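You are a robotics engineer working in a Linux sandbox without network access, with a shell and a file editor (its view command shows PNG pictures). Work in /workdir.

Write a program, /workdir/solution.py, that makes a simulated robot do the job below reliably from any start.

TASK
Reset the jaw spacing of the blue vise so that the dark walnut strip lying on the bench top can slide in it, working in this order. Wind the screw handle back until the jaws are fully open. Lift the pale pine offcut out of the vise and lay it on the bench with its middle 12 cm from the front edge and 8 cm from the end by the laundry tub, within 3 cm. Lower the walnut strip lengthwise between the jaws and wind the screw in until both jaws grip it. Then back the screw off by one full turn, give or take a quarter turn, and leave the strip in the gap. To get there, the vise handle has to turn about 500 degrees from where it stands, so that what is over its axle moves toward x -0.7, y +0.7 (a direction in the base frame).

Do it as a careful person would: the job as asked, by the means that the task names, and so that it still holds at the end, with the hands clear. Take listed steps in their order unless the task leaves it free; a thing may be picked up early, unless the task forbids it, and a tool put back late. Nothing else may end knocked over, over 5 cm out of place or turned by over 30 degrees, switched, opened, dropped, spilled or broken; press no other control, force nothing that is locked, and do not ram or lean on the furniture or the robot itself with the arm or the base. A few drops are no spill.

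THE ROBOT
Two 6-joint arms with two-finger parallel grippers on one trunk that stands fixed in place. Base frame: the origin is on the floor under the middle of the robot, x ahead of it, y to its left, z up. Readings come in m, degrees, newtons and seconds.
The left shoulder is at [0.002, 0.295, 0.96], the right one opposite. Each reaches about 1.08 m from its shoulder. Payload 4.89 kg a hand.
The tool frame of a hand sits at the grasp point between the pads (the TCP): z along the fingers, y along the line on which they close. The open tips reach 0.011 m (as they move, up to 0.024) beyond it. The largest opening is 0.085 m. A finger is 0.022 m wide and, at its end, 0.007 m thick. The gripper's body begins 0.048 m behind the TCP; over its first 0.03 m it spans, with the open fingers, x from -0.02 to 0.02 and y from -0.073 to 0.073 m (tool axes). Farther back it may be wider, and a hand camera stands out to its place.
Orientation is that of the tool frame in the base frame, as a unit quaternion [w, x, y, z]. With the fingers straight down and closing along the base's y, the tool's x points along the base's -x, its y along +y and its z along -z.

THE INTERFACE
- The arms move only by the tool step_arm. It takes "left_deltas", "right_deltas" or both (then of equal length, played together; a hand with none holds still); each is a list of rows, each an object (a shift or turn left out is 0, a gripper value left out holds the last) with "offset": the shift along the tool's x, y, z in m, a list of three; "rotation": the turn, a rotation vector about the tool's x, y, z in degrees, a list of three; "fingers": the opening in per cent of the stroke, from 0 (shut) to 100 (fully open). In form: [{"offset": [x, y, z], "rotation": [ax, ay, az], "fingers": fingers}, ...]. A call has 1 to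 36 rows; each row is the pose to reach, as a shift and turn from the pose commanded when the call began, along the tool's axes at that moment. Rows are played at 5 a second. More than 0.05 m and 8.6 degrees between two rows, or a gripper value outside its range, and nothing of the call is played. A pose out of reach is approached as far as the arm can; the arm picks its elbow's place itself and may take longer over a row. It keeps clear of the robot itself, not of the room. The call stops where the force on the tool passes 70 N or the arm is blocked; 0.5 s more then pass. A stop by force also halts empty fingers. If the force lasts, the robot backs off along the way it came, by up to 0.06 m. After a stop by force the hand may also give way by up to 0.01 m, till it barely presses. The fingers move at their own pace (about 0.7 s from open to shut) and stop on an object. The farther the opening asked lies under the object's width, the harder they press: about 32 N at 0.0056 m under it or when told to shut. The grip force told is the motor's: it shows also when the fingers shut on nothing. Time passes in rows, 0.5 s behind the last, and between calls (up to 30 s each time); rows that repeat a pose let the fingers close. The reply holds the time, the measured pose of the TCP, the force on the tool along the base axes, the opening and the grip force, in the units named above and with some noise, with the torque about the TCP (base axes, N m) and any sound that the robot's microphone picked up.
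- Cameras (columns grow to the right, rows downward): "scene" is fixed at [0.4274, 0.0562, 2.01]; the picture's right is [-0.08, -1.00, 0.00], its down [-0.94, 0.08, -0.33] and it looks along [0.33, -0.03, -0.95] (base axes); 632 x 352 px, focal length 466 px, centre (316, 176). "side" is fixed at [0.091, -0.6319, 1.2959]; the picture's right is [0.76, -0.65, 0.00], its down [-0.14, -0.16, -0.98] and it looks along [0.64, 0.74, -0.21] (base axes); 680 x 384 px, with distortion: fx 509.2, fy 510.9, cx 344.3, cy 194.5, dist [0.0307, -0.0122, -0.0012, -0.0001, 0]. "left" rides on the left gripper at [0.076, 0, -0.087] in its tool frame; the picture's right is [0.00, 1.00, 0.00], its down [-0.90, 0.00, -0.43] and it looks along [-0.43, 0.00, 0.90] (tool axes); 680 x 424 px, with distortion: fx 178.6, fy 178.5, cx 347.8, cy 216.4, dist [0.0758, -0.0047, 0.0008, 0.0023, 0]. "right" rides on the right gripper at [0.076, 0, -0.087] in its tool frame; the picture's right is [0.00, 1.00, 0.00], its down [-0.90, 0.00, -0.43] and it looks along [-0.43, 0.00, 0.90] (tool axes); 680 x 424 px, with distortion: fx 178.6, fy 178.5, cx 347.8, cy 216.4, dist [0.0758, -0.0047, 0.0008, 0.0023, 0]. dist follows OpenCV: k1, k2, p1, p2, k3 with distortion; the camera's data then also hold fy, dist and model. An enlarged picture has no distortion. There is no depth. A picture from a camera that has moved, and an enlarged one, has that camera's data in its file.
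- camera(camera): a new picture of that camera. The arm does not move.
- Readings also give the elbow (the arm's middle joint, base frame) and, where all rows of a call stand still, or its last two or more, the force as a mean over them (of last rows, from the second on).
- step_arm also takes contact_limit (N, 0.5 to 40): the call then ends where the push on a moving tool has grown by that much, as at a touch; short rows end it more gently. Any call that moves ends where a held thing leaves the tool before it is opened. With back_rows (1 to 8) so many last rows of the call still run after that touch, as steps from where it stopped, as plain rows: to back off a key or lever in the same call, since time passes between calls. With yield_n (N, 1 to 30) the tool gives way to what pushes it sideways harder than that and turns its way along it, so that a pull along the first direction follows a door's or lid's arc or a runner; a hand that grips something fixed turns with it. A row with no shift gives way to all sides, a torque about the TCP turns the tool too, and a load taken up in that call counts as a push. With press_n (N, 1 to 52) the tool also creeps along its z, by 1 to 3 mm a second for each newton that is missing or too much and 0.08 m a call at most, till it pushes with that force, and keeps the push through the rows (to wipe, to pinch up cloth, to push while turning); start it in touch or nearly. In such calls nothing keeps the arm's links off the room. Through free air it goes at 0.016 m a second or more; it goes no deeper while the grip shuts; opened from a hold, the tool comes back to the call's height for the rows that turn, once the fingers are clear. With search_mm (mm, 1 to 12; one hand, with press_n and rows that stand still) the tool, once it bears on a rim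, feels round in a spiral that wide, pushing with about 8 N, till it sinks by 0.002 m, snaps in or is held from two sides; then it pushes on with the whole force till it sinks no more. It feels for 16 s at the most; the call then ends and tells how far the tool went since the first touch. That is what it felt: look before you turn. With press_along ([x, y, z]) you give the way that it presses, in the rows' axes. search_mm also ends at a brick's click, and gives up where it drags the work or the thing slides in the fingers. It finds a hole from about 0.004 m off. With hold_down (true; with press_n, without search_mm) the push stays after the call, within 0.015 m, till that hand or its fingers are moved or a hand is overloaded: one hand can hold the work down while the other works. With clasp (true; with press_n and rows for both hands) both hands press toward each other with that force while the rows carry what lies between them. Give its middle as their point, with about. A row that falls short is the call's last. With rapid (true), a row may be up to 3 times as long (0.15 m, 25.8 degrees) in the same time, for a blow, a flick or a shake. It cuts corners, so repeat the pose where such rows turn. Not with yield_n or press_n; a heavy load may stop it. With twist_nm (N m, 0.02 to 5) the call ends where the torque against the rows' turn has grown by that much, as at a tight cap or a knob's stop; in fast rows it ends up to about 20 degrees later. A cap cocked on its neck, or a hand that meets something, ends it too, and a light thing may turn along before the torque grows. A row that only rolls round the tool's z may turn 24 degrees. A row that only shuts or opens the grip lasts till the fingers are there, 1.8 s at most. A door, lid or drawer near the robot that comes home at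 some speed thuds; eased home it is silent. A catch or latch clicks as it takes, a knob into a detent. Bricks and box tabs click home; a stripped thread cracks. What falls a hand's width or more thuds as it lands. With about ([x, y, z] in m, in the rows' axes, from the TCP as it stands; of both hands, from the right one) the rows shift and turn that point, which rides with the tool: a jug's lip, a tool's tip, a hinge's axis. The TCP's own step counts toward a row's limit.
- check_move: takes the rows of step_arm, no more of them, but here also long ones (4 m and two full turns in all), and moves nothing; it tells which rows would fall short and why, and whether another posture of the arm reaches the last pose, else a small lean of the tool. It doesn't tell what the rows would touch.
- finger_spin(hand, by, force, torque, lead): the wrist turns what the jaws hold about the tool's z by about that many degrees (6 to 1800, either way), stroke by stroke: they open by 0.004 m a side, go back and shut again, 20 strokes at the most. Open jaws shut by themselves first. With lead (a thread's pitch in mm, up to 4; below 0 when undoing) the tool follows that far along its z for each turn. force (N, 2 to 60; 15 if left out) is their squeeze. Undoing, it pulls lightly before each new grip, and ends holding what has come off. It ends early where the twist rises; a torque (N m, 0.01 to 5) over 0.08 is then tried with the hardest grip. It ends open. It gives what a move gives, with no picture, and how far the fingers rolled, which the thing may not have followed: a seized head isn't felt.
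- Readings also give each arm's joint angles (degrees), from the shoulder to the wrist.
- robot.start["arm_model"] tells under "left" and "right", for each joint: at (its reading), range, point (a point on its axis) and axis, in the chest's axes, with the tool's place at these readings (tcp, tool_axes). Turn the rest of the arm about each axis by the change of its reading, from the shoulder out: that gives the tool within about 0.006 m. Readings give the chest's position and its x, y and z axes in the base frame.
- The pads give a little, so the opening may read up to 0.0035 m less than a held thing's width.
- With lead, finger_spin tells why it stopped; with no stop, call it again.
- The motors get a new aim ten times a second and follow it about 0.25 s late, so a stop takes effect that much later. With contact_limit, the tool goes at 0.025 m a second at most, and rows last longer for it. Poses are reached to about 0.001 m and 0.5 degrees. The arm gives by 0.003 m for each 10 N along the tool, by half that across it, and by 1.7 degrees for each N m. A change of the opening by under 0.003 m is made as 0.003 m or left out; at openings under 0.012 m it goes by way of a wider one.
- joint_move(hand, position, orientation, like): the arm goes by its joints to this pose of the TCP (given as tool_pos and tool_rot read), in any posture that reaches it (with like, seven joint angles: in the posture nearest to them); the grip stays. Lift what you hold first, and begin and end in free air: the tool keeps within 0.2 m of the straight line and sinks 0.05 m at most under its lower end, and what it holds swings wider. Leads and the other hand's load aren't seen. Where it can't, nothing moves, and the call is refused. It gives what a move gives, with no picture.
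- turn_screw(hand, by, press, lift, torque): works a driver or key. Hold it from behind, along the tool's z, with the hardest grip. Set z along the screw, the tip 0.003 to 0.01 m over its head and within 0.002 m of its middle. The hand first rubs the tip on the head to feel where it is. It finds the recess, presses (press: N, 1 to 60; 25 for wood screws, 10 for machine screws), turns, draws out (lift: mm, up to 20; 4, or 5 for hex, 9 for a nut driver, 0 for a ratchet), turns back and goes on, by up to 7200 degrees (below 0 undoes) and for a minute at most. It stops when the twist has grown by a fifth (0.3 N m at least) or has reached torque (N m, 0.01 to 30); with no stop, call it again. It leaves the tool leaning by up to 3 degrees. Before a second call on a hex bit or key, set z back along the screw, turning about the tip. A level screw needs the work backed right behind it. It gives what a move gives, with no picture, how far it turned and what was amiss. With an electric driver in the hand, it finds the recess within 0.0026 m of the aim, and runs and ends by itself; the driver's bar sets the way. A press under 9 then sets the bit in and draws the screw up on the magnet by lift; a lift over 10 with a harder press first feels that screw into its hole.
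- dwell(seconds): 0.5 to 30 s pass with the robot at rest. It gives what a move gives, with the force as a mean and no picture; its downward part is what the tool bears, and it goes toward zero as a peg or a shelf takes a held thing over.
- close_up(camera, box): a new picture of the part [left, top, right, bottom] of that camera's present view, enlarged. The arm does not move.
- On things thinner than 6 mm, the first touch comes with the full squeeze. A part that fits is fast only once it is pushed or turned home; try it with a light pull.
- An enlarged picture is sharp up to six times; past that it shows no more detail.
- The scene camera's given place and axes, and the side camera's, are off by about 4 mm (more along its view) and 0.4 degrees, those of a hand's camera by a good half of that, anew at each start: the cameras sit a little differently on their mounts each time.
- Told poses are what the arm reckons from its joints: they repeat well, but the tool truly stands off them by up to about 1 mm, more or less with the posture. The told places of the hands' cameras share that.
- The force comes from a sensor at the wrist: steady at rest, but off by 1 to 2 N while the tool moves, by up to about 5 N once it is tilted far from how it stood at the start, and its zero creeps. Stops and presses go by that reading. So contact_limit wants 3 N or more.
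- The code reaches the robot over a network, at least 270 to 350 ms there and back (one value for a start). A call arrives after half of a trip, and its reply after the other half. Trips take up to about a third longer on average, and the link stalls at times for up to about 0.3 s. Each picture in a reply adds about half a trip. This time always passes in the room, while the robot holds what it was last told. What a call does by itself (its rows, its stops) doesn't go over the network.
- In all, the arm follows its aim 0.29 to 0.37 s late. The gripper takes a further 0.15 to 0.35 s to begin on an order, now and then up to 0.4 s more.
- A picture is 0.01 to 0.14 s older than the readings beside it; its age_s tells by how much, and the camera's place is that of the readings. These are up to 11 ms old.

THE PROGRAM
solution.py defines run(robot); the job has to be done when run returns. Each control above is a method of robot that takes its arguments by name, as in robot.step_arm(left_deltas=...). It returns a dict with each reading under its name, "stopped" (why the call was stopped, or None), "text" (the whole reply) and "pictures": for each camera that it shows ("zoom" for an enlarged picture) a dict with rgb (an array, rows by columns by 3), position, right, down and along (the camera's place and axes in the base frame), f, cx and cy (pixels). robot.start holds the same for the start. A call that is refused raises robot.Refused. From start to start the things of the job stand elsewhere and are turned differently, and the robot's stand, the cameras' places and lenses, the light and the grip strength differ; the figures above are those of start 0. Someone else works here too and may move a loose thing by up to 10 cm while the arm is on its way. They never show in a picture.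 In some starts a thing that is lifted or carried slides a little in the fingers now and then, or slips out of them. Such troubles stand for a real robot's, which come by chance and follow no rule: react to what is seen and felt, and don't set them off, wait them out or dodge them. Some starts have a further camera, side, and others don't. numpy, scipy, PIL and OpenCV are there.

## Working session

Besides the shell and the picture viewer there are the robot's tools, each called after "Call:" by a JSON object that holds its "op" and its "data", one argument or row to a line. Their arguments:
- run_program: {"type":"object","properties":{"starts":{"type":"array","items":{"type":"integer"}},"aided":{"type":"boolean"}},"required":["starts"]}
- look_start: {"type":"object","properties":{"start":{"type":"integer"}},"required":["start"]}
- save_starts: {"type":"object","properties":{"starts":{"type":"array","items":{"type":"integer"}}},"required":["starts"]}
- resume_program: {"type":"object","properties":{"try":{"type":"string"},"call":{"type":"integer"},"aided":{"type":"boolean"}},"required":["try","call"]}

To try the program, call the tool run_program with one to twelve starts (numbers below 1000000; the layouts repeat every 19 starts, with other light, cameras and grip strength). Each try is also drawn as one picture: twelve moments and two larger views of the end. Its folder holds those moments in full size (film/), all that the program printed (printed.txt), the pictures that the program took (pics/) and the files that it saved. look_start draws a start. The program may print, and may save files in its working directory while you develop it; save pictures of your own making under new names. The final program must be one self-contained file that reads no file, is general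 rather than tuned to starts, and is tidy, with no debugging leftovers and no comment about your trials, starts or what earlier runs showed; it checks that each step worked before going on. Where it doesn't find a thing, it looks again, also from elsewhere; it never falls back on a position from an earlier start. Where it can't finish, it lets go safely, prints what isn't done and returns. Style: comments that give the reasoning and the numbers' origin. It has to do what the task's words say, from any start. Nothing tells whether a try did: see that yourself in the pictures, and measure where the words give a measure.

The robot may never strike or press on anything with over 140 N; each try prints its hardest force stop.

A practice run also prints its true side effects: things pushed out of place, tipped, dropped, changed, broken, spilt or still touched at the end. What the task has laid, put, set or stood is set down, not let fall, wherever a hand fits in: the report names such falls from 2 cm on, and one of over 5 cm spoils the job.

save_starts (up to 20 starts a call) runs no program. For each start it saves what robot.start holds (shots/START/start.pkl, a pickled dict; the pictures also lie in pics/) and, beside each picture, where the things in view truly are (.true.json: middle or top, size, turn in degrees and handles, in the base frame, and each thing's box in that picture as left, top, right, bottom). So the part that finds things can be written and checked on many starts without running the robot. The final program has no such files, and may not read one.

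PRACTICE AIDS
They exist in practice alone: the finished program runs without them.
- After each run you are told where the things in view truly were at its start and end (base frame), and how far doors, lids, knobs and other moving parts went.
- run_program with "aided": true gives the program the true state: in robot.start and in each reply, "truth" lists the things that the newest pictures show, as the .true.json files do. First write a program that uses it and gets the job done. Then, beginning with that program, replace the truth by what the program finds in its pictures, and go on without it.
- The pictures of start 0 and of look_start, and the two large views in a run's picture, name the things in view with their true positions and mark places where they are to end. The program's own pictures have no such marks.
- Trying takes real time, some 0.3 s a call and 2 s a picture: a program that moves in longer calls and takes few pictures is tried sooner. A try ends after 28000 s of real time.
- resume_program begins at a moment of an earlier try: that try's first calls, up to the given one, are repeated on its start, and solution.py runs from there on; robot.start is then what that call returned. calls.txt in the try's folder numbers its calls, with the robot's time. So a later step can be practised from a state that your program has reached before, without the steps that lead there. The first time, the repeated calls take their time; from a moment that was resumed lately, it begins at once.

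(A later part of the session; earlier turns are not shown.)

Call:
{"op": "run_program", "data": {
  "starts": [60,222,289,52,26,231],
  "aided": true
}}

```text
start 60: the program ran to its end; ended at 463 s after 154 calls; force stops 0; side effects: none; picture: runs/034_start60/film.png
truly, at the start (base frame, m): vise handle middle [0.813, -0.161, 0.96], turned to 499.8 degrees (shut 0.0, open 2820.0); pine offcut middle [0.887, -0.103, 1.03], turned 135.0 degrees; machine bench front top [1.86, -0.969, 0.9], turned 135.0 degrees; walnut offcut middle [1.054, 0.197, 0.919], turned -26.0 degrees
truly, at the end (base frame, m): vise handle middle [0.826, -0.186, 0.97], turned to 0.0 degrees (shut 0.0, open 2820.0); pine offcut middle [0.826, 0.077, 0.93], turned 77.0 degrees; machine bench front top [1.86, -0.969, 0.9], turned 135.0 degrees; walnut offcut middle [0.875, -0.1, 1.019], turned -45.0 degrees; vise jaws top [0.884, -0.106, 1.0], turned -45.0 degrees
truly, parts that move: vise handle turns from 0 (shut) to 2820 (open) degrees: 499.8 at the start, -0 to 499.8 on the way, 0 at the end; vise jaw slides from 0 (shut) to 47 (open) mm: 8.3 at the start, -0 to 8.3 on the way, 0 at the end; second caliper slider slides from 0 (shut) to 130 (open) mm: -0 at the start, -0 to -0 on the way, -0 at the end; air filter fan turns from 0 (shut) to 360 (open) degrees: -0 at the start, -0 to -0 on the way, -0 at the end; third adjustable wrench jaw slides from 0 (shut) to 27 (open) mm: 0 at the start, 0 to 0 on the way, 0 at the end; air filter speed dial turns from 0 (shut) to 120 (open) degrees: -0 at the start, -0 to -0 on the way, -0 at the end
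nut (-0.099 0.329 -0.051 h-72.8 p-0.0) ERR [ -0.3  -1.3  -1.0] [  0.0  -0.0  -0.3] tilt 0 [[0, -0.051, 0.83]] 0.5s
   [28] find pine False [[0, -0.04, 0.43], [0, 0.06, 0.0], [0, 0.065, 0.0], [0, 0.11, 0.0], [90, -0.051, 0.35], [90, 0.049, 0.0], [90, 0.054, 0.0], [90, 0.099, 0.0]] 1.3s
   [28] find walnut (-0.096 0.330 -0.051 h-75.8 p0.0) ERR [ -0.1   1.5  -1.0] [  0.0   0.0  -3.3] tilt 0 [[0, -0.051, 0.84]] 0.5s
   [29] find pine (-0.170 0.065 -0.040 h-58.3 p-0.0) ERR [  1.8  -1.1  -1.0] [  0.0  -0.0   0.2] tilt 0 [[0, -0.04, 0.98]] 0.7s
   [29] find walnut (-0.098 0.328 -0.051 h-72.7 p-0.0) ERR [  1.1  -1.1  -1.0] [  0.0  -0.0  -0.2] tilt 0 [[0, -0.051, 0.89]] 0.4s
   [29] find walnut (-0.099 0.329 -0.051 h-73.3 p-0.0) ERR [ -0.6  -1.6  -1.0] [  0.0  -0.0  -0.8] tilt 0 [[0, -0.051, 0.84], [0, 0.049, 0.0], [0, 0.054, 0.0], [0, 0.099, 0.0], [0, 0.03, 0.87]] 7.2s
   [30] find walnut (-0.097 0.328 -0.051 h-72.6 p0.0) ERR [  1.3  -0.3  -1.0] [ -0.0   0.0  -0.2] tilt 0 [[0, -0.051, 0.89]] 0.6s
   stop left stopped in row 8 (left hand): the force on the tool changed by as much as was asked; the commanded pose now lies on the row's line, as far along as the tool got
 draw_in
   [31] find pine (-0.170 0.066 -0.040 h-58.5 p-0.0) ERR [  1.4  -0.9  -1.0] [ -0.0  -0.0  -0.0] tilt 0 [[0, -0.04, 0.76]] 0.7s
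   [31] find walnut (-0.135 0.313 -0.051 h-87.5 p-0.0) ERR [  1.4   0.1  -1.0] [ -0.0  -0.0  -0.1] tilt 0 [[0, -0.051, 0.92]] 0.6s
   [32] find walnut (-0.135 0.315 -0.051 h-86.7 p-0.0) ERR [ -0.5   0.1  -1.0] [ -0.0  -0.0   0.8] tilt 0 [[0, -0.051, 0.85]] 0.6s
   [33] find walnut (-0.136 0.315 -0.051 h-86.9 p-0.0) ERR [ -0.9  -0.5  -1.0] [  0.0  -0.0   0.6] tilt 0 [[0, -0.051, 0.76]] 0.6s
 pick walnut True width 0.0380 grip [ 80.0  -0.2  10.0] [-166.1   1.2  68.8]
   [34] slip walnut [0. 0.] (-0.166 0.296 0.144 h-86.8 p-0.2) ERR [  2.3  -0.5  -1.0] [  0.1  -0.2   0.7] tilt 0 [["slip", 0.65, 0.65, 10]] 0.5s
   [35] slip walnut [0. 0.] (-0.011 -0.024 0.144 h-179.5 p-0.1) ERR [  1.6  -0.8  -1.1] [ -0.2  -0.1   1.0] tilt 0 [["slip", 0.62, 0.62, 12]] 0.6s
 carry (-0.012 -0.024 0.049 h180.0 p-0.0) 1.3s
 lower True [  0.5  -0.3   0.0] [  0.1   0.7   0.1]
 put True
   [36] find pine False [[0, -0.04, 0.68], [0, 0.06, 0.0], [0, 0.065, 0.0], [0, 0.11, 0.0], [90, -0.051, 0.34], [90, 0.049, 0.0], [90, 0.054, 0.0], [90, 0.099, 0.0]] 2.2s
   [36] find walnut (-0.010 -0.025 0.049 h-179.7 p0.0) ERR [ -0.8   0.3  -1.0] [  0.0   0.0   0.8] tilt 0 [[0, 0.049, 0.8]] 0.5s
== stand_down

start 222: the program ran to its end; ended at 533 s after 164 calls; force stops 0; side effects: none; picture: runs/034_start222/film.png
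truly, at the start (base frame, m): vise handle middle [0.813, -0.161, 0.96], turned to 499.8 degrees (shut 0.0, open 2820.0); pine offcut middle [0.892, -0.108, 1.03], turned 135.0 degrees; machine bench front top [1.86, -0.969, 0.9], turned 135.0 degrees; walnut offcut middle [1.048, 0.137, 0.919], turned -65.0 degrees
truly, at the end (base frame, m): vise handle middle [0.826, -0.186, 0.97], turned to 0.0 degrees (shut 0.0, open 2820.0); pine offcut middle [0.829, 0.079, 0.93], turned 75.0 degrees; machine bench front top [1.86, -0.969, 0.9], turned 135.0 degrees; walnut offcut middle [0.875, -0.099, 1.019], turned 135.0 degrees; vise jaws top [0.884, -0.106, 1.0], turned -45.0 degrees
truly, parts that move: vise handle turns from 0 (shut) to 2820 (open) degrees: 499.8 at the start, -0 to 499.8 on the way, 0 at the end; vise jaw slides from 0 (shut) to 47 (open) mm: 8.3 at the start, -0 to 8.3 on the way, 0 at the end; second caliper slider slides from 0 (shut) to 130 (open) mm: -0 at the start, -0 to -0 on the way, -0 at the end; third adjustable wrench jaw slides from 0 (shut) to 27 (open) mm: 0 at the start, 0 to 0 on the way, 0 at the end; air filter fan turns from 0 (shut) to 360 (open) degrees: -0 at the start, -0 to -0 on the way, -0 at the end; air filter speed dial turns from 0 (shut) to 120 (open) degrees: -0 at the start, -0 to -0 on the way, -0 at the end
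  -1.1] [  0.0   0.0   0.4] tilt 0 [[0, -0.051, 0.89]] 0.6s
   [34] find pine (-0.170 0.069 -0.040 h-59.9 p0.0) ERR [ -0.1  -0.7  -1.1] [  0.0   0.0   0.2] tilt 0 [[0, -0.04, 0.93]] 1.0s
   [34] find walnut (-0.148 0.235 -0.051 h-9.4 p0.0) ERR [ -0.7   0.9  -1.1] [ -0.0   0.0  -0.2] tilt 0 [[0, -0.051, 0.8]] 0.5s
   [35] find pine (-0.169 0.068 -0.040 h-60.3 p-0.0) ERR [  0.7  -0.5  -1.1] [  0.0  -0.0  -0.1] tilt 0 [[0, -0.04, 0.86]] 0.8s
   [35] find walnut (-0.148 0.234 -0.051 h-9.7 p0.0) ERR [ -0.2  -0.2  -1.1] [  0.0   0.0  -0.5] tilt 0 [[0, -0.051, 0.91]] 0.5s
   [36] find pine (-0.204 -0.053 -0.040 h28.4 p-0.0) ERR [ 88.6 -91.4  -1.1] [ -0.0  -0.0  88.6] tilt 0 [[0, -0.04, 0.73]] 0.8s
   [36] find walnut (-0.148 0.237 -0.051 h-9.4 p0.0) ERR [ -0.8   2.1  -1.1] [ -0.0   0.0  -0.2] tilt 0 [[0, -0.051, 0.76]] 0.6s
   [37] find pine (-0.169 0.069 -0.040 h-60.1 p-0.0) ERR [ -0.3   0.0  -1.1] [  0.0  -0.0   0.0] tilt 0 [[0, -0.04, 0.96]] 0.8s
   [37] find walnut (-0.148 0.237 -0.051 h-9.9 p0.0) ERR [ -0.5   2.2  -1.1] [  0.0   0.0  -0.7] tilt 0 [[0, -0.051, 0.85]] 0.6s
   [37] find walnut (-0.148 0.235 -0.051 h-9.6 p0.0) ERR [ -0.9   0.5  -1.1] [  0.0   0.0  -0.4] tilt 0 [[0, -0.051, 0.83], [0, 0.049, 0.0], [0, 0.054, 0.0], [0, 0.099, 0.0], [0, 0.03, 0.86]] 6.9s
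   [38] find walnut (-0.147 0.234 -0.051 h-9.3 p-0.0) ERR [  0.4   0.1  -1.1] [  0.0  -0.0  -0.2] tilt 0 [[0, -0.051, 0.96]] 0.6s
   [39] find walnut (-0.147 0.234 -0.051 h-9.4 p0.0) ERR [  0.3   0.1  -1.1] [  0.0   0.0  -0.2] tilt 0 [[0, -0.051, 0.91]] 0.6s
 pick walnut True width 0.0380 grip [-72.0   1.5  10.0] [177.2  -0.9  31.2]
   [40] slip walnut [0. 0.] (-0.151 0.233 0.159 h-9.0 p0.2) ERR [ -0.5   0.5  -0.6] [  0.0   0.2   0.1] tilt 0 [["slip", 0.84, 0.84, 17]] 1.2s
   [41] slip walnut [0. 0.] (-0.013 -0.025 0.146 h-0.4 p-0.4) ERR [ -0.8   0.2  -1.0] [ -0.3  -0.4  -0.2] tilt 0 [["slip", 0.85, 0.85, 14]] 1.2s
 carry (-0.012 -0.025 0.049 h-0.0 p-0.0) 2.5s
   stop left stopped in row 1 (left hand): the force on the tool changed by as much as was asked; the commanded pose now lies on the row's line, as far along as the tool got
 lower True [ -0.6   0.2   0.2] [ -0.1  -0.2   0.2]
 put True
   [42] find pine False [[0, -0.04, 0.64], [0, 0.06, 0.0], [0, 0.065, 0.0], [0, 0.11, 0.0], [90, -0.051, 0.55], [90, 0.049, 0.0], [90, 0.054, 0.0], [90, 0.099, 0.0]] 1.6s
   [42] find walnut (-0.012 -0.025 0.049 h0.3 p0.0) ERR [ -0.5   0.0  -1.1] [ -0.0   0.0   0.4] tilt 0 [[0, 0.049, 0.85]] 0.5s
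== stand_down

start 289: the program ran to its end; ended at 427 s after 144 calls; force stops 0; side effects: walnut offcut on the floor; walnut offcut was dropped, not set down; picture: runs/034_start289/film.png
truly, at the start (base frame, m): vise handle middle [0.813, -0.161, 0.96], turned to 499.8 degrees (shut 0.0, open 2820.0); pine offcut middle [0.887, -0.103, 1.03], turned 135.0 degrees; machine bench front top [1.86, -0.969, 0.9], turned 135.0 degrees; walnut offcut middle [1.084, 0.166, 0.919], turned -113.0 degrees
truly, at the end (base frame, m): vise handle middle [0.826, -0.186, 0.97], turned to 0.0 degrees (shut 0.0, open 2820.0); pine offcut middle [0.829, 0.078, 0.919], turned -105.0 degrees; machine bench front top [1.86, -0.969, 0.9], turned 135.0 degrees; walnut offcut middle [-0.171, -0.366, 0.019], turned -108.0 degrees; vise jaws top [0.884, -0.106, 1.0], turned -45.0 degrees
truly, parts that move: vise handle turns from 0 (shut) to 2820 (open) degrees: 499.8 at the start, -0 to 499.8 on the way, 0 at the end; vise jaw slides from 0 (shut) to 47 (open) mm: 8.3 at the start, 0 to 8.3 on the way, 0 at the end; third adjustable wrench jaw slides from 0 (shut) to 27 (open) mm: 0 at the start, 0 to 0 on the way, 0 at the end; second caliper slider slides from 0 (shut) to 130 (open) mm: -0 at the start, -0 to -0 on the way, -0 at the end; air filter fan turns from 0 (shut) to 360 (open) degrees: -0 at the start, -0 to -0 on the way, -0 at the end; air filter speed dial turns from 0 (shut) to 120 (open) degrees: -0 at the start, -0 to -0 on the way, -0 at the end
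[0, -0.051, 0.0], [0, 0.049, 0.0], [0, 0.099, 0.0], [0, 0.054, 0.0]] 0.7s
   [29] find pine (-0.168 0.069 -0.051 h119.7 p0.0) ERR [  0.6  -0.3  -0.8] [ -0.0   0.0  -0.1] tilt 90 [[0, -0.051, 0.74]] 0.8s
   [29] find walnut False [[0, -0.051, 0.0], [0, 0.049, 0.0], [0, 0.099, 0.0], [0, 0.054, 0.0]] 0.8s
   [30] find pine (-0.198 -0.043 -0.051 h31.0 p0.0) ERR [-81.3  80.7  -0.8] [  0.0  -0.0 -88.8] tilt 90 [[0, -0.051, 0.74]] 0.6s
   [30] find walnut False [[0, -0.051, 0.0], [0, 0.049, 0.0], [0, 0.099, 0.0], [0, 0.054, 0.0]] 0.8s
   [31] find pine (-0.169 0.069 -0.051 h120.0 p-0.0) ERR [  1.1   0.3  -0.8] [ -0.0  -0.0   0.2] tilt 90 [[0, -0.051, 0.98]] 0.7s
   [31] find walnut False [[0, -0.051, 0.0], [0, 0.049, 0.0], [0, 0.099, 0.0], [0, 0.054, 0.0]] 0.4s
   [31] find walnut False [[0, -0.051, 0.0], [0, 0.049, 0.0], [0, 0.099, 0.0], [0, 0.054, 0.0], [0, 0.03, 0.09]] 5.9s
   [32] find pine (-0.169 0.068 -0.051 h119.9 p0.0) ERR [  0.2   0.6  -0.8] [  0.0   0.0   0.1] tilt 90 [[0, -0.051, 0.93]] 0.5s
   [32] find walnut False [[0, -0.051, 0.0], [0, 0.049, 0.0], [0, 0.099, 0.0], [0, 0.054, 0.0]] 0.7s
   [33] find pine (-0.169 0.068 -0.051 h120.0 p0.0) ERR [  0.3   0.5  -0.8] [ -0.0   0.0   0.2] tilt 90 [[0, -0.051, 0.89]] 0.7s
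   [33] find walnut False [[0, -0.051, 0.0], [0, 0.049, 0.0], [0, 0.099, 0.0], [0, 0.054, 0.0]] 0.7s
   [34] find pine (-0.169 0.069 -0.051 h119.8 p0.0) ERR [  0.6  -0.1  -0.8] [ -0.0   0.0  -0.0] tilt 90 [[0, -0.051, 0.77]] 1.0s
   [34] find walnut False [[0, -0.051, 0.0], [0, 0.049, 0.0], [0, 0.099, 0.0], [0, 0.054, 0.0]] 0.9s
   [35] find pine (-0.201 -0.051 -0.040 h-150.5 p0.0) ERR [-87.1  87.3  10.2] [  0.0   0.0  89.7] tilt 90 [[0, -0.051, 0.68], [0, 0.049, 0.0], [0, 0.054, 0.0], [0, 0.099, 0.0], [90, -0.04, 0.77]] 2.3s
   [35] find walnut False [[0, -0.051, 0.0], [0, 0.049, 0.0], [0, 0.099, 0.0], [0, 0.054, 0.0]] 1.3s
   [36] find pine (-0.169 0.069 -0.051 h120.0 p-0.0) ERR [  1.1   0.3  -0.8] [ -0.0  -0.0   0.2] tilt 90 [[0, -0.04, 0.54], [0, 0.06, 0.0], [0, 0.065, 0.0], [0, 0.11, 0.0], [90, -0.051, 0.98]] 2.3s
   [36] find walnut False [[0, -0.051, 0.0], [0, 0.049, 0.0], [0, 0.099, 0.0], [0, 0.054, 0.0]] 0.6s
   [36] find walnut False [[0, -0.051, 0.0], [0, 0.049, 0.0], [0, 0.099, 0.0], [0, 0.054, 0.0], [0, 0.03, 0.09]] 9.2s
Stopped: the walnut strip is nowhere to be seen. Not done: lower the walnut strip between the jaws; grip the strip with the jaws; back the screw off by one turn; see that all is still in place.
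== stand_down

start 52: the program ran to its end; ended at 524 s after 171 calls; force stops 0; side effects: none; picture: runs/034_start52/film.png
truly, at the start (base frame, m): vise handle middle [0.848, -0.196, 0.96], turned to 499.8 degrees (shut 0.0, open 2820.0); pine offcut middle [0.922, -0.139, 1.03], turned 135.0 degrees; machine bench front top [1.895, -1.004, 0.9], turned 135.0 degrees; walnut offcut middle [1.052, 0.122, 0.919], turned -37.0 degrees
truly, at the end (base frame, m): vise handle middle [0.861, -0.221, 0.97], turned to 0.0 degrees (shut 0.0, open 2820.0); pine offcut middle [0.864, 0.042, 0.93], turned 75.0 degrees; machine bench front top [1.895, -1.004, 0.9], turned 135.0 degrees; walnut offcut middle [0.916, -0.141, 1.019], turned -45.0 degrees; vise jaws top [0.919, -0.141, 1.0], turned -45.0 degrees
truly, parts that move: vise handle turns from 0 (shut) to 2820 (open) degrees: 499.8 at the start, -0 to 499.8 on the way, 0 at the end; vise jaw slides from 0 (shut) to 47 (open) mm: 8.3 at the start, -0 to 8.3 on the way, 0 at the end; second caliper slider slides from 0 (shut) to 130 (open) mm: -0 at the start, -0 to -0 on the way, -0 at the end; air filter fan turns from 0 (shut) to 360 (open) degrees: -0 at the start, -0 to -0 on the way, -0 at the end; third adjustable wrench jaw slides from 0 (shut) to 27 (open) mm: 0 at the start, 0 to 0 on the way, 0 at the end; air filter speed dial turns from 0 (shut) to 120 (open) degrees: -0 at the start, -0 to -0 on the way, -0 at the end
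.0   0.2]
   [34] find pine (-0.168 0.068 -0.040 h-60.0 p-0.0) ERR [  0.9   0.2  -0.4] [  0.0  -0.0   0.2] tilt 0 [[0, -0.04, 0.9]] 0.7s
   [34] find walnut (-0.035 0.317 -0.051 h26.2 p0.0) ERR [  0.3  -0.1  -0.4] [  0.0   0.0   0.3] tilt 90 [[0, -0.051, 0.86]] 0.5s
   [35] find pine (-0.168 0.068 -0.040 h-60.0 p-0.0) ERR [  0.9   0.1  -0.4] [  0.0  -0.0   0.2] tilt 0 [[0, -0.04, 0.94]] 0.7s
   [35] find walnut (-0.035 0.318 -0.051 h25.8 p0.0) ERR [  0.5   0.3  -0.4] [ -0.0   0.0  -0.1] tilt 90 [[0, -0.051, 0.79]] 0.5s
   [36] find pine (-0.168 0.068 -0.040 h-60.1 p0.0) ERR [  0.9   0.1  -0.4] [ -0.0   0.0   0.1] tilt 0 [[0, -0.04, 0.96]] 0.8s
   [36] find walnut (-0.036 0.317 -0.051 h25.6 p0.0) ERR [ -0.7   0.7  -0.4] [  0.0   0.0  -0.2] tilt 90 [[0, -0.051, 0.83]] 0.5s
   [37] find pine (-0.203 -0.055 -0.040 h29.4 p-0.0) ERR [ 90.5 -91.6  -0.4] [ -0.0  -0.0  89.6] tilt 0 [[0, -0.04, 0.82]] 0.8s
   [37] find walnut (-0.039 0.315 -0.051 h24.5 p0.0) ERR [ -4.3  -0.4  -0.4] [ -0.0   0.0  -1.3] tilt 90 [[0, -0.051, 0.87]] 0.5s
   [38] find pine (-0.168 0.068 -0.040 h-60.0 p-0.0) ERR [  0.7   0.7  -0.4] [  0.0  -0.0   0.1] tilt 0 [[0, -0.04, 0.98]] 1.0s
   [38] find walnut (-0.034 0.317 -0.051 h25.6 p0.0) ERR [  0.8  -1.0  -0.4] [  0.0   0.0  -0.2] tilt 90 [[0, -0.051, 0.93]] 0.5s
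   [38] find walnut (-0.035 0.317 -0.051 h25.7 p0.0) ERR [ -0.3  -0.0  -0.4] [  0.0   0.0  -0.1] tilt 90 [[0, -0.051, 0.82], [0, 0.049, 0.0], [0, 0.054, 0.0], [0, 0.099, 0.0], [0, 0.03, 0.85]] 11.4s
   [39] find walnut (-0.036 0.316 -0.051 h26.0 p-0.0) ERR [ -1.0  -0.8  -0.4] [  0.0  -0.0   0.1] tilt 90 [[0, -0.051, 0.77]] 0.6s
   [40] find walnut (-0.035 0.316 -0.051 h26.0 p0.0) ERR [ -0.2  -1.3  -0.4] [ -0.0   0.0   0.2] tilt 90 [[0, -0.051, 0.7]] 0.5s
 pick walnut True width 0.0380 grip [-86.0   1.2  10.0] [168.9  -0.9  61.5]
   [41] slip walnut [0. 0.] (-0.066 0.299 0.143 h26.2 p0.3) ERR [ -0.3   0.6   0.0] [  0.0   0.3   0.4] tilt 90 [["slip", 0.73, 0.73, 32]] 1.3s
   [42] slip walnut [0. 0.] (-0.004 -0.024 0.144 h0.0 p-0.0) ERR [ -0.1  -0.3   0.4] [ -0.0  -0.0   0.2] tilt 90 [["slip", 0.94, 0.94, 26]] 1.1s
 carry (-0.004 -0.024 0.049 h0.0 p-0.0) 2.5s
 lower True [  0.4   0.1   0.3] [ -0.1  -0.6   0.0]
 put True
   [43] find pine (-0.168 0.068 -0.040 h-60.0 p-0.0) ERR [  1.2   0.1  -0.4] [  0.0  -0.0   0.1] tilt 0 [[0, -0.04, 0.87]] 0.7s
   [43] find walnut (-0.002 -0.024 0.049 h-0.8 p0.0) ERR [  0.9   0.1  -0.4] [ -0.0   0.0  -0.7] tilt 90 [[0, 0.049, 0.79]] 0.5s
== stand_down

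start 26: the program ran to its end; ended at 453 s after 137 calls; force stops 0; side effects: walnut offcut on the floor; walnut offcut was dropped, not set down; picture: runs/034_start26/film.png
truly, at the start (base frame, m): vise handle middle [0.813, -0.161, 0.96], turned to 499.8 degrees (shut 0.0, open 2820.0); pine offcut middle [0.887, -0.103, 1.03], turned 135.0 degrees; machine bench front top [1.86, -0.969, 0.9], turned 135.0 degrees; walnut offcut middle [1.029, 0.118, 0.919], turned -43.0 degrees
truly, at the end (base frame, m): vise handle middle [0.826, -0.186, 0.97], turned to 0.0 degrees (shut 0.0, open 2820.0); pine offcut middle [0.824, 0.079, 0.919], turned 76.0 degrees; machine bench front top [1.86, -0.969, 0.9], turned 135.0 degrees; walnut offcut middle [0.092, 0.625, 0.019], turned 93.0 degrees; vise jaws top [0.884, -0.106, 1.0], turned -45.0 degrees
truly, parts that move: vise handle turns from 0 (shut) to 2820 (open) degrees: 499.8 at the start, -0 to 499.8 on the way, 0 at the end; vise jaw slides from 0 (shut) to 47 (open) mm: 8.3 at the start, -0 to 8.3 on the way, 0 at the end; second caliper slider slides from 0 (shut) to 130 (open) mm: -0 at the start, -0 to -0 on the way, -0 at the end; third adjustable wrench jaw slides from 0 (shut) to 27 (open) mm: 0 at the start, 0 to 0 on the way, 0 at the end; air filter fan turns from 0 (shut) to 360 (open) degrees: -0 at the start, -0 to -0 on the way, -0 at the end
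 90 [[0, -0.051, 0.88]] 0.7s
   [26] find walnut False [[0, -0.051, 0.0], [0, 0.049, 0.0], [0, 0.099, 0.0], [0, 0.054, 0.0]] 0.7s
   [27] find pine False [[0, -0.051, 0.67], [0, 0.049, 0.0], [0, 0.054, 0.0], [0, 0.099, 0.0], [90, -0.04, 0.53], [90, 0.06, 0.0], [90, 0.065, 0.0], [90, 0.11, 0.0]] 1.5s
   [27] find walnut False [[0, -0.051, 0.0], [0, 0.049, 0.0], [0, 0.099, 0.0], [0, 0.054, 0.0]] 1.3s
   [28] find pine (-0.202 -0.045 -0.051 h30.9 p0.0) ERR [ 79.2 -81.2  -1.6] [  0.0   0.0  89.8] tilt 90 [[0, -0.051, 0.75]] 0.7s
   [28] find walnut False [[0, -0.051, 0.0], [0, 0.049, 0.0], [0, 0.099, 0.0], [0, 0.054, 0.0]] 0.9s
   [29] find pine (-0.173 0.065 -0.051 h-58.7 p-0.0) ERR [ -0.2  -0.3  -1.6] [  0.0  -0.0   0.2] tilt 90 [[0, -0.051, 0.96]] 0.8s
   [29] find walnut False [[0, -0.051, 0.0], [0, 0.049, 0.0], [0, 0.099, 0.0], [0, 0.054, 0.0]] 0.9s
   [29] find walnut False [[0, -0.051, 0.0], [0, 0.049, 0.0], [0, 0.099, 0.0], [0, 0.054, 0.0], [0, 0.03, 0.13]] 9.3s
   [30] find pine (-0.174 0.064 -0.051 h-58.9 p-0.0) ERR [ -0.2  -1.6  -1.6] [ -0.0  -0.0  -0.0] tilt 90 [[0, -0.051, 0.87]] 0.8s
   [30] find walnut False [[0, -0.051, 0.0], [0, 0.049, 0.0], [0, 0.099, 0.0], [0, 0.054, 0.0]] 1.4s
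   [31] find pine (-0.173 0.065 -0.051 h-59.0 p0.0) ERR [ -0.1  -0.5  -1.6] [  0.0   0.0  -0.1] tilt 90 [[0, -0.051, 0.87]] 0.8s
   [31] find walnut False [[0, -0.051, 0.0], [0, 0.049, 0.0], [0, 0.099, 0.0], [0, 0.054, 0.0]] 0.9s
   [32] find pine (-0.174 0.065 -0.051 h-59.1 p0.0) ERR [ -0.6  -0.7  -1.6] [ -0.0   0.0  -0.3] tilt 90 [[0, -0.051, 0.72]] 0.9s
   [32] find walnut False [[0, -0.051, 0.0], [0, 0.049, 0.0], [0, 0.099, 0.0], [0, 0.054, 0.0]] 1.7s
   [33] find pine False [[0, -0.051, 0.06], [0, 0.049, 0.0], [0, 0.054, 0.0], [0, 0.099, 0.0], [90, -0.04, 0.0], [90, 0.06, 0.0], [90, 0.065, 0.0], [90, 0.11, 0.0]] 1.6s
   [33] find walnut False [[0, -0.051, 0.0], [0, 0.049, 0.0], [0, 0.099, 0.0], [0, 0.054, 0.0]] 0.9s
   [34] find pine (-0.173 0.065 -0.051 h-58.6 p-0.0) ERR [ -0.3  -0.3  -1.6] [  0.0  -0.0   0.2] tilt 90 [[0, -0.051, 0.96]] 0.8s
   [34] find walnut False [[0, -0.051, 0.0], [0, 0.049, 0.0], [0, 0.099, 0.0], [0, 0.054, 0.0]] 1.6s
   [34] find walnut False [[0, -0.051, 0.0], [0, 0.049, 0.0], [0, 0.099, 0.0], [0, 0.054, 0.0], [0, 0.03, 0.1]] 10.5s
Stopped: the walnut strip is nowhere to be seen. Not done: lower the walnut strip between the jaws; grip the strip with the jaws; back the screw off by one turn; see that all is still in place.
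== stand_down

start 231: the program ran to its end; ended at 290 s after 87 calls; force stops 0; side effects: vise stock on the floor; vise stock was dropped, not set down; pine offcut was let fall 97 cm into its place; picture: runs/034_start231/film.png
truly, at the start (base frame, m): vise handle middle [0.813, -0.161, 0.96], turned to 499.8 degrees (shut 0.0, open 2820.0); pine offcut middle [0.887, -0.103, 1.03], turned 135.0 degrees; machine bench front top [1.86, -0.969, 0.9], turned 135.0 degrees; walnut offcut middle [1.054, 0.197, 0.919], turned -26.0 degrees
truly, at the end (base frame, m): vise handle middle [0.826, -0.186, 0.97], turned to 0.0 degrees (shut 0.0, open 2820.0); pine offcut middle [0.387, 0.012, 0.03], turned -27.0 degrees; machine bench front top [1.86, -0.969, 0.9], turned 135.0 degrees; walnut offcut middle [1.054, 0.197, 0.919], turned -26.0 degrees; vise jaws top [0.884, -0.106, 1.0], turned -45.0 degrees
truly, parts that move: vise handle turns from 0 (shut) to 2820 (open) degrees: 499.8 at the start, -0 to 499.8 on the way, 0 at the end; vise jaw slides from 0 (shut) to 47 (open) mm: 8.3 at the start, -0 to 8.3 on the way, 0 at the end; second caliper slider slides from 0 (shut) to 130 (open) mm: -0 at the start, -0 to -0 on the way, -0 at the end; air filter fan turns from 0 (shut) to 360 (open) degrees: -0 at the start, -0 to -0 on the way, -0 at the end; third adjustable wrench jaw slides from 0 (shut) to 27 (open) mm: 0 at the start, 0 to 0 on the way, 0 at the end
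8.5 p0.0) ERR [  0.1   2.1  -1.3] [ -0.0   0.0  -0.3] tilt 0 [[0, -0.051, 0.95]] 0.5s
   [15] find pine False [[0, -0.04, 0.0], [0, 0.06, 0.0], [0, 0.11, 0.0], [0, 0.065, 0.0], [90, -0.051, 0.03], [90, 0.049, 0.0], [90, 0.099, 0.0], [90, 0.054, 0.0]] 2.2s
   [15] find walnut (-0.093 0.313 -0.051 h19.1 p0.0) ERR [  1.7   1.2  -1.3] [  0.0   0.0   0.2] tilt 0 [[0, -0.051, 0.92]] 0.6s
   [15] find pine False [[0, -0.04, 0.04], [0, 0.06, 0.0], [0, 0.11, 0.0], [0, 0.065, 0.0], [90, -0.051, 0.03], [90, 0.049, 0.0], [90, 0.099, 0.0], [90, 0.054, 0.0], [0, 0.03, 0.17]] 20.7s
   [16] find pine False [[0, -0.04, 0.05], [0, 0.06, 0.0], [0, 0.11, 0.0], [0, 0.065, 0.0], [90, -0.051, 0.04], [90, 0.049, 0.0], [90, 0.099, 0.0], [90, 0.054, 0.0]] 1.2s
   [16] find walnut (-0.094 0.311 -0.051 h19.0 p-0.0) ERR [ -0.2  -0.8  -1.3] [  0.0  -0.0   0.1] tilt 0 [[0, -0.051, 0.93]] 0.4s
   [17] find pine False [[0, -0.04, 0.12], [0, 0.06, 0.0], [0, 0.11, 0.0], [0, 0.065, 0.0], [90, -0.051, 0.08], [90, 0.049, 0.0], [90, 0.099, 0.0], [90, 0.054, 0.0]] 2.2s
   [17] find walnut (-0.094 0.313 -0.051 h18.5 p0.0) ERR [  0.4   1.6  -1.3] [ -0.0   0.0  -0.4] tilt 0 [[0, -0.051, 0.87]] 0.5s
   [18] find pine False [[0, -0.04, 0.2], [0, 0.06, 0.0], [0, 0.11, 0.0], [0, 0.065, 0.0], [90, -0.051, 0.08], [90, 0.049, 0.0], [90, 0.099, 0.0], [90, 0.054, 0.0]] 2.2s
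   [18] find walnut (-0.094 0.312 -0.051 h17.9 p0.0) ERR [ -0.4   0.2  -1.3] [ -0.0   0.0  -0.9] tilt 0 [[0, -0.051, 0.86]] 0.5s
   [19] find pine False [[0, -0.04, 0.0], [0, 0.06, 0.0], [0, 0.11, 0.0], [0, 0.065, 0.0], [90, -0.051, 0.0], [90, 0.049, 0.0], [90, 0.099, 0.0], [90, 0.054, 0.0]] 1.3s
   [19] find walnut (-0.095 0.313 -0.051 h18.6 p0.0) ERR [ -0.4   1.8  -1.3] [ -0.0   0.0  -0.2] tilt 0 [[0, -0.051, 0.95]] 0.6s
   [20] find pine False [[0, -0.04, 0.0], [0, 0.06, 0.0], [0, 0.11, 0.0], [0, 0.065, 0.0], [90, -0.051, 0.0], [90, 0.049, 0.0], [90, 0.099, 0.0], [90, 0.054, 0.0]] 2.6s
   [20] find walnut (-0.092 0.313 -0.051 h19.1 p0.0) ERR [  1.7   1.2  -1.3] [  0.0   0.0   0.2] tilt 0 [[0, -0.051, 0.89]] 0.5s
   [20] find pine False [[0, -0.04, 0.06], [0, 0.06, 0.0], [0, 0.11, 0.0], [0, 0.065, 0.0], [90, -0.051, 0.04], [90, 0.049, 0.0], [90, 0.099, 0.0], [90, 0.054, 0.0], [0, 0.03, 0.18]] 22.4s
Stopped: the pine offcut is nowhere to be seen. Not done: lay the pine offcut on the bench; lower the walnut strip between the jaws; grip the strip with the jaws; back the screw off by one turn; see that all is still in place.
== stand_down
```

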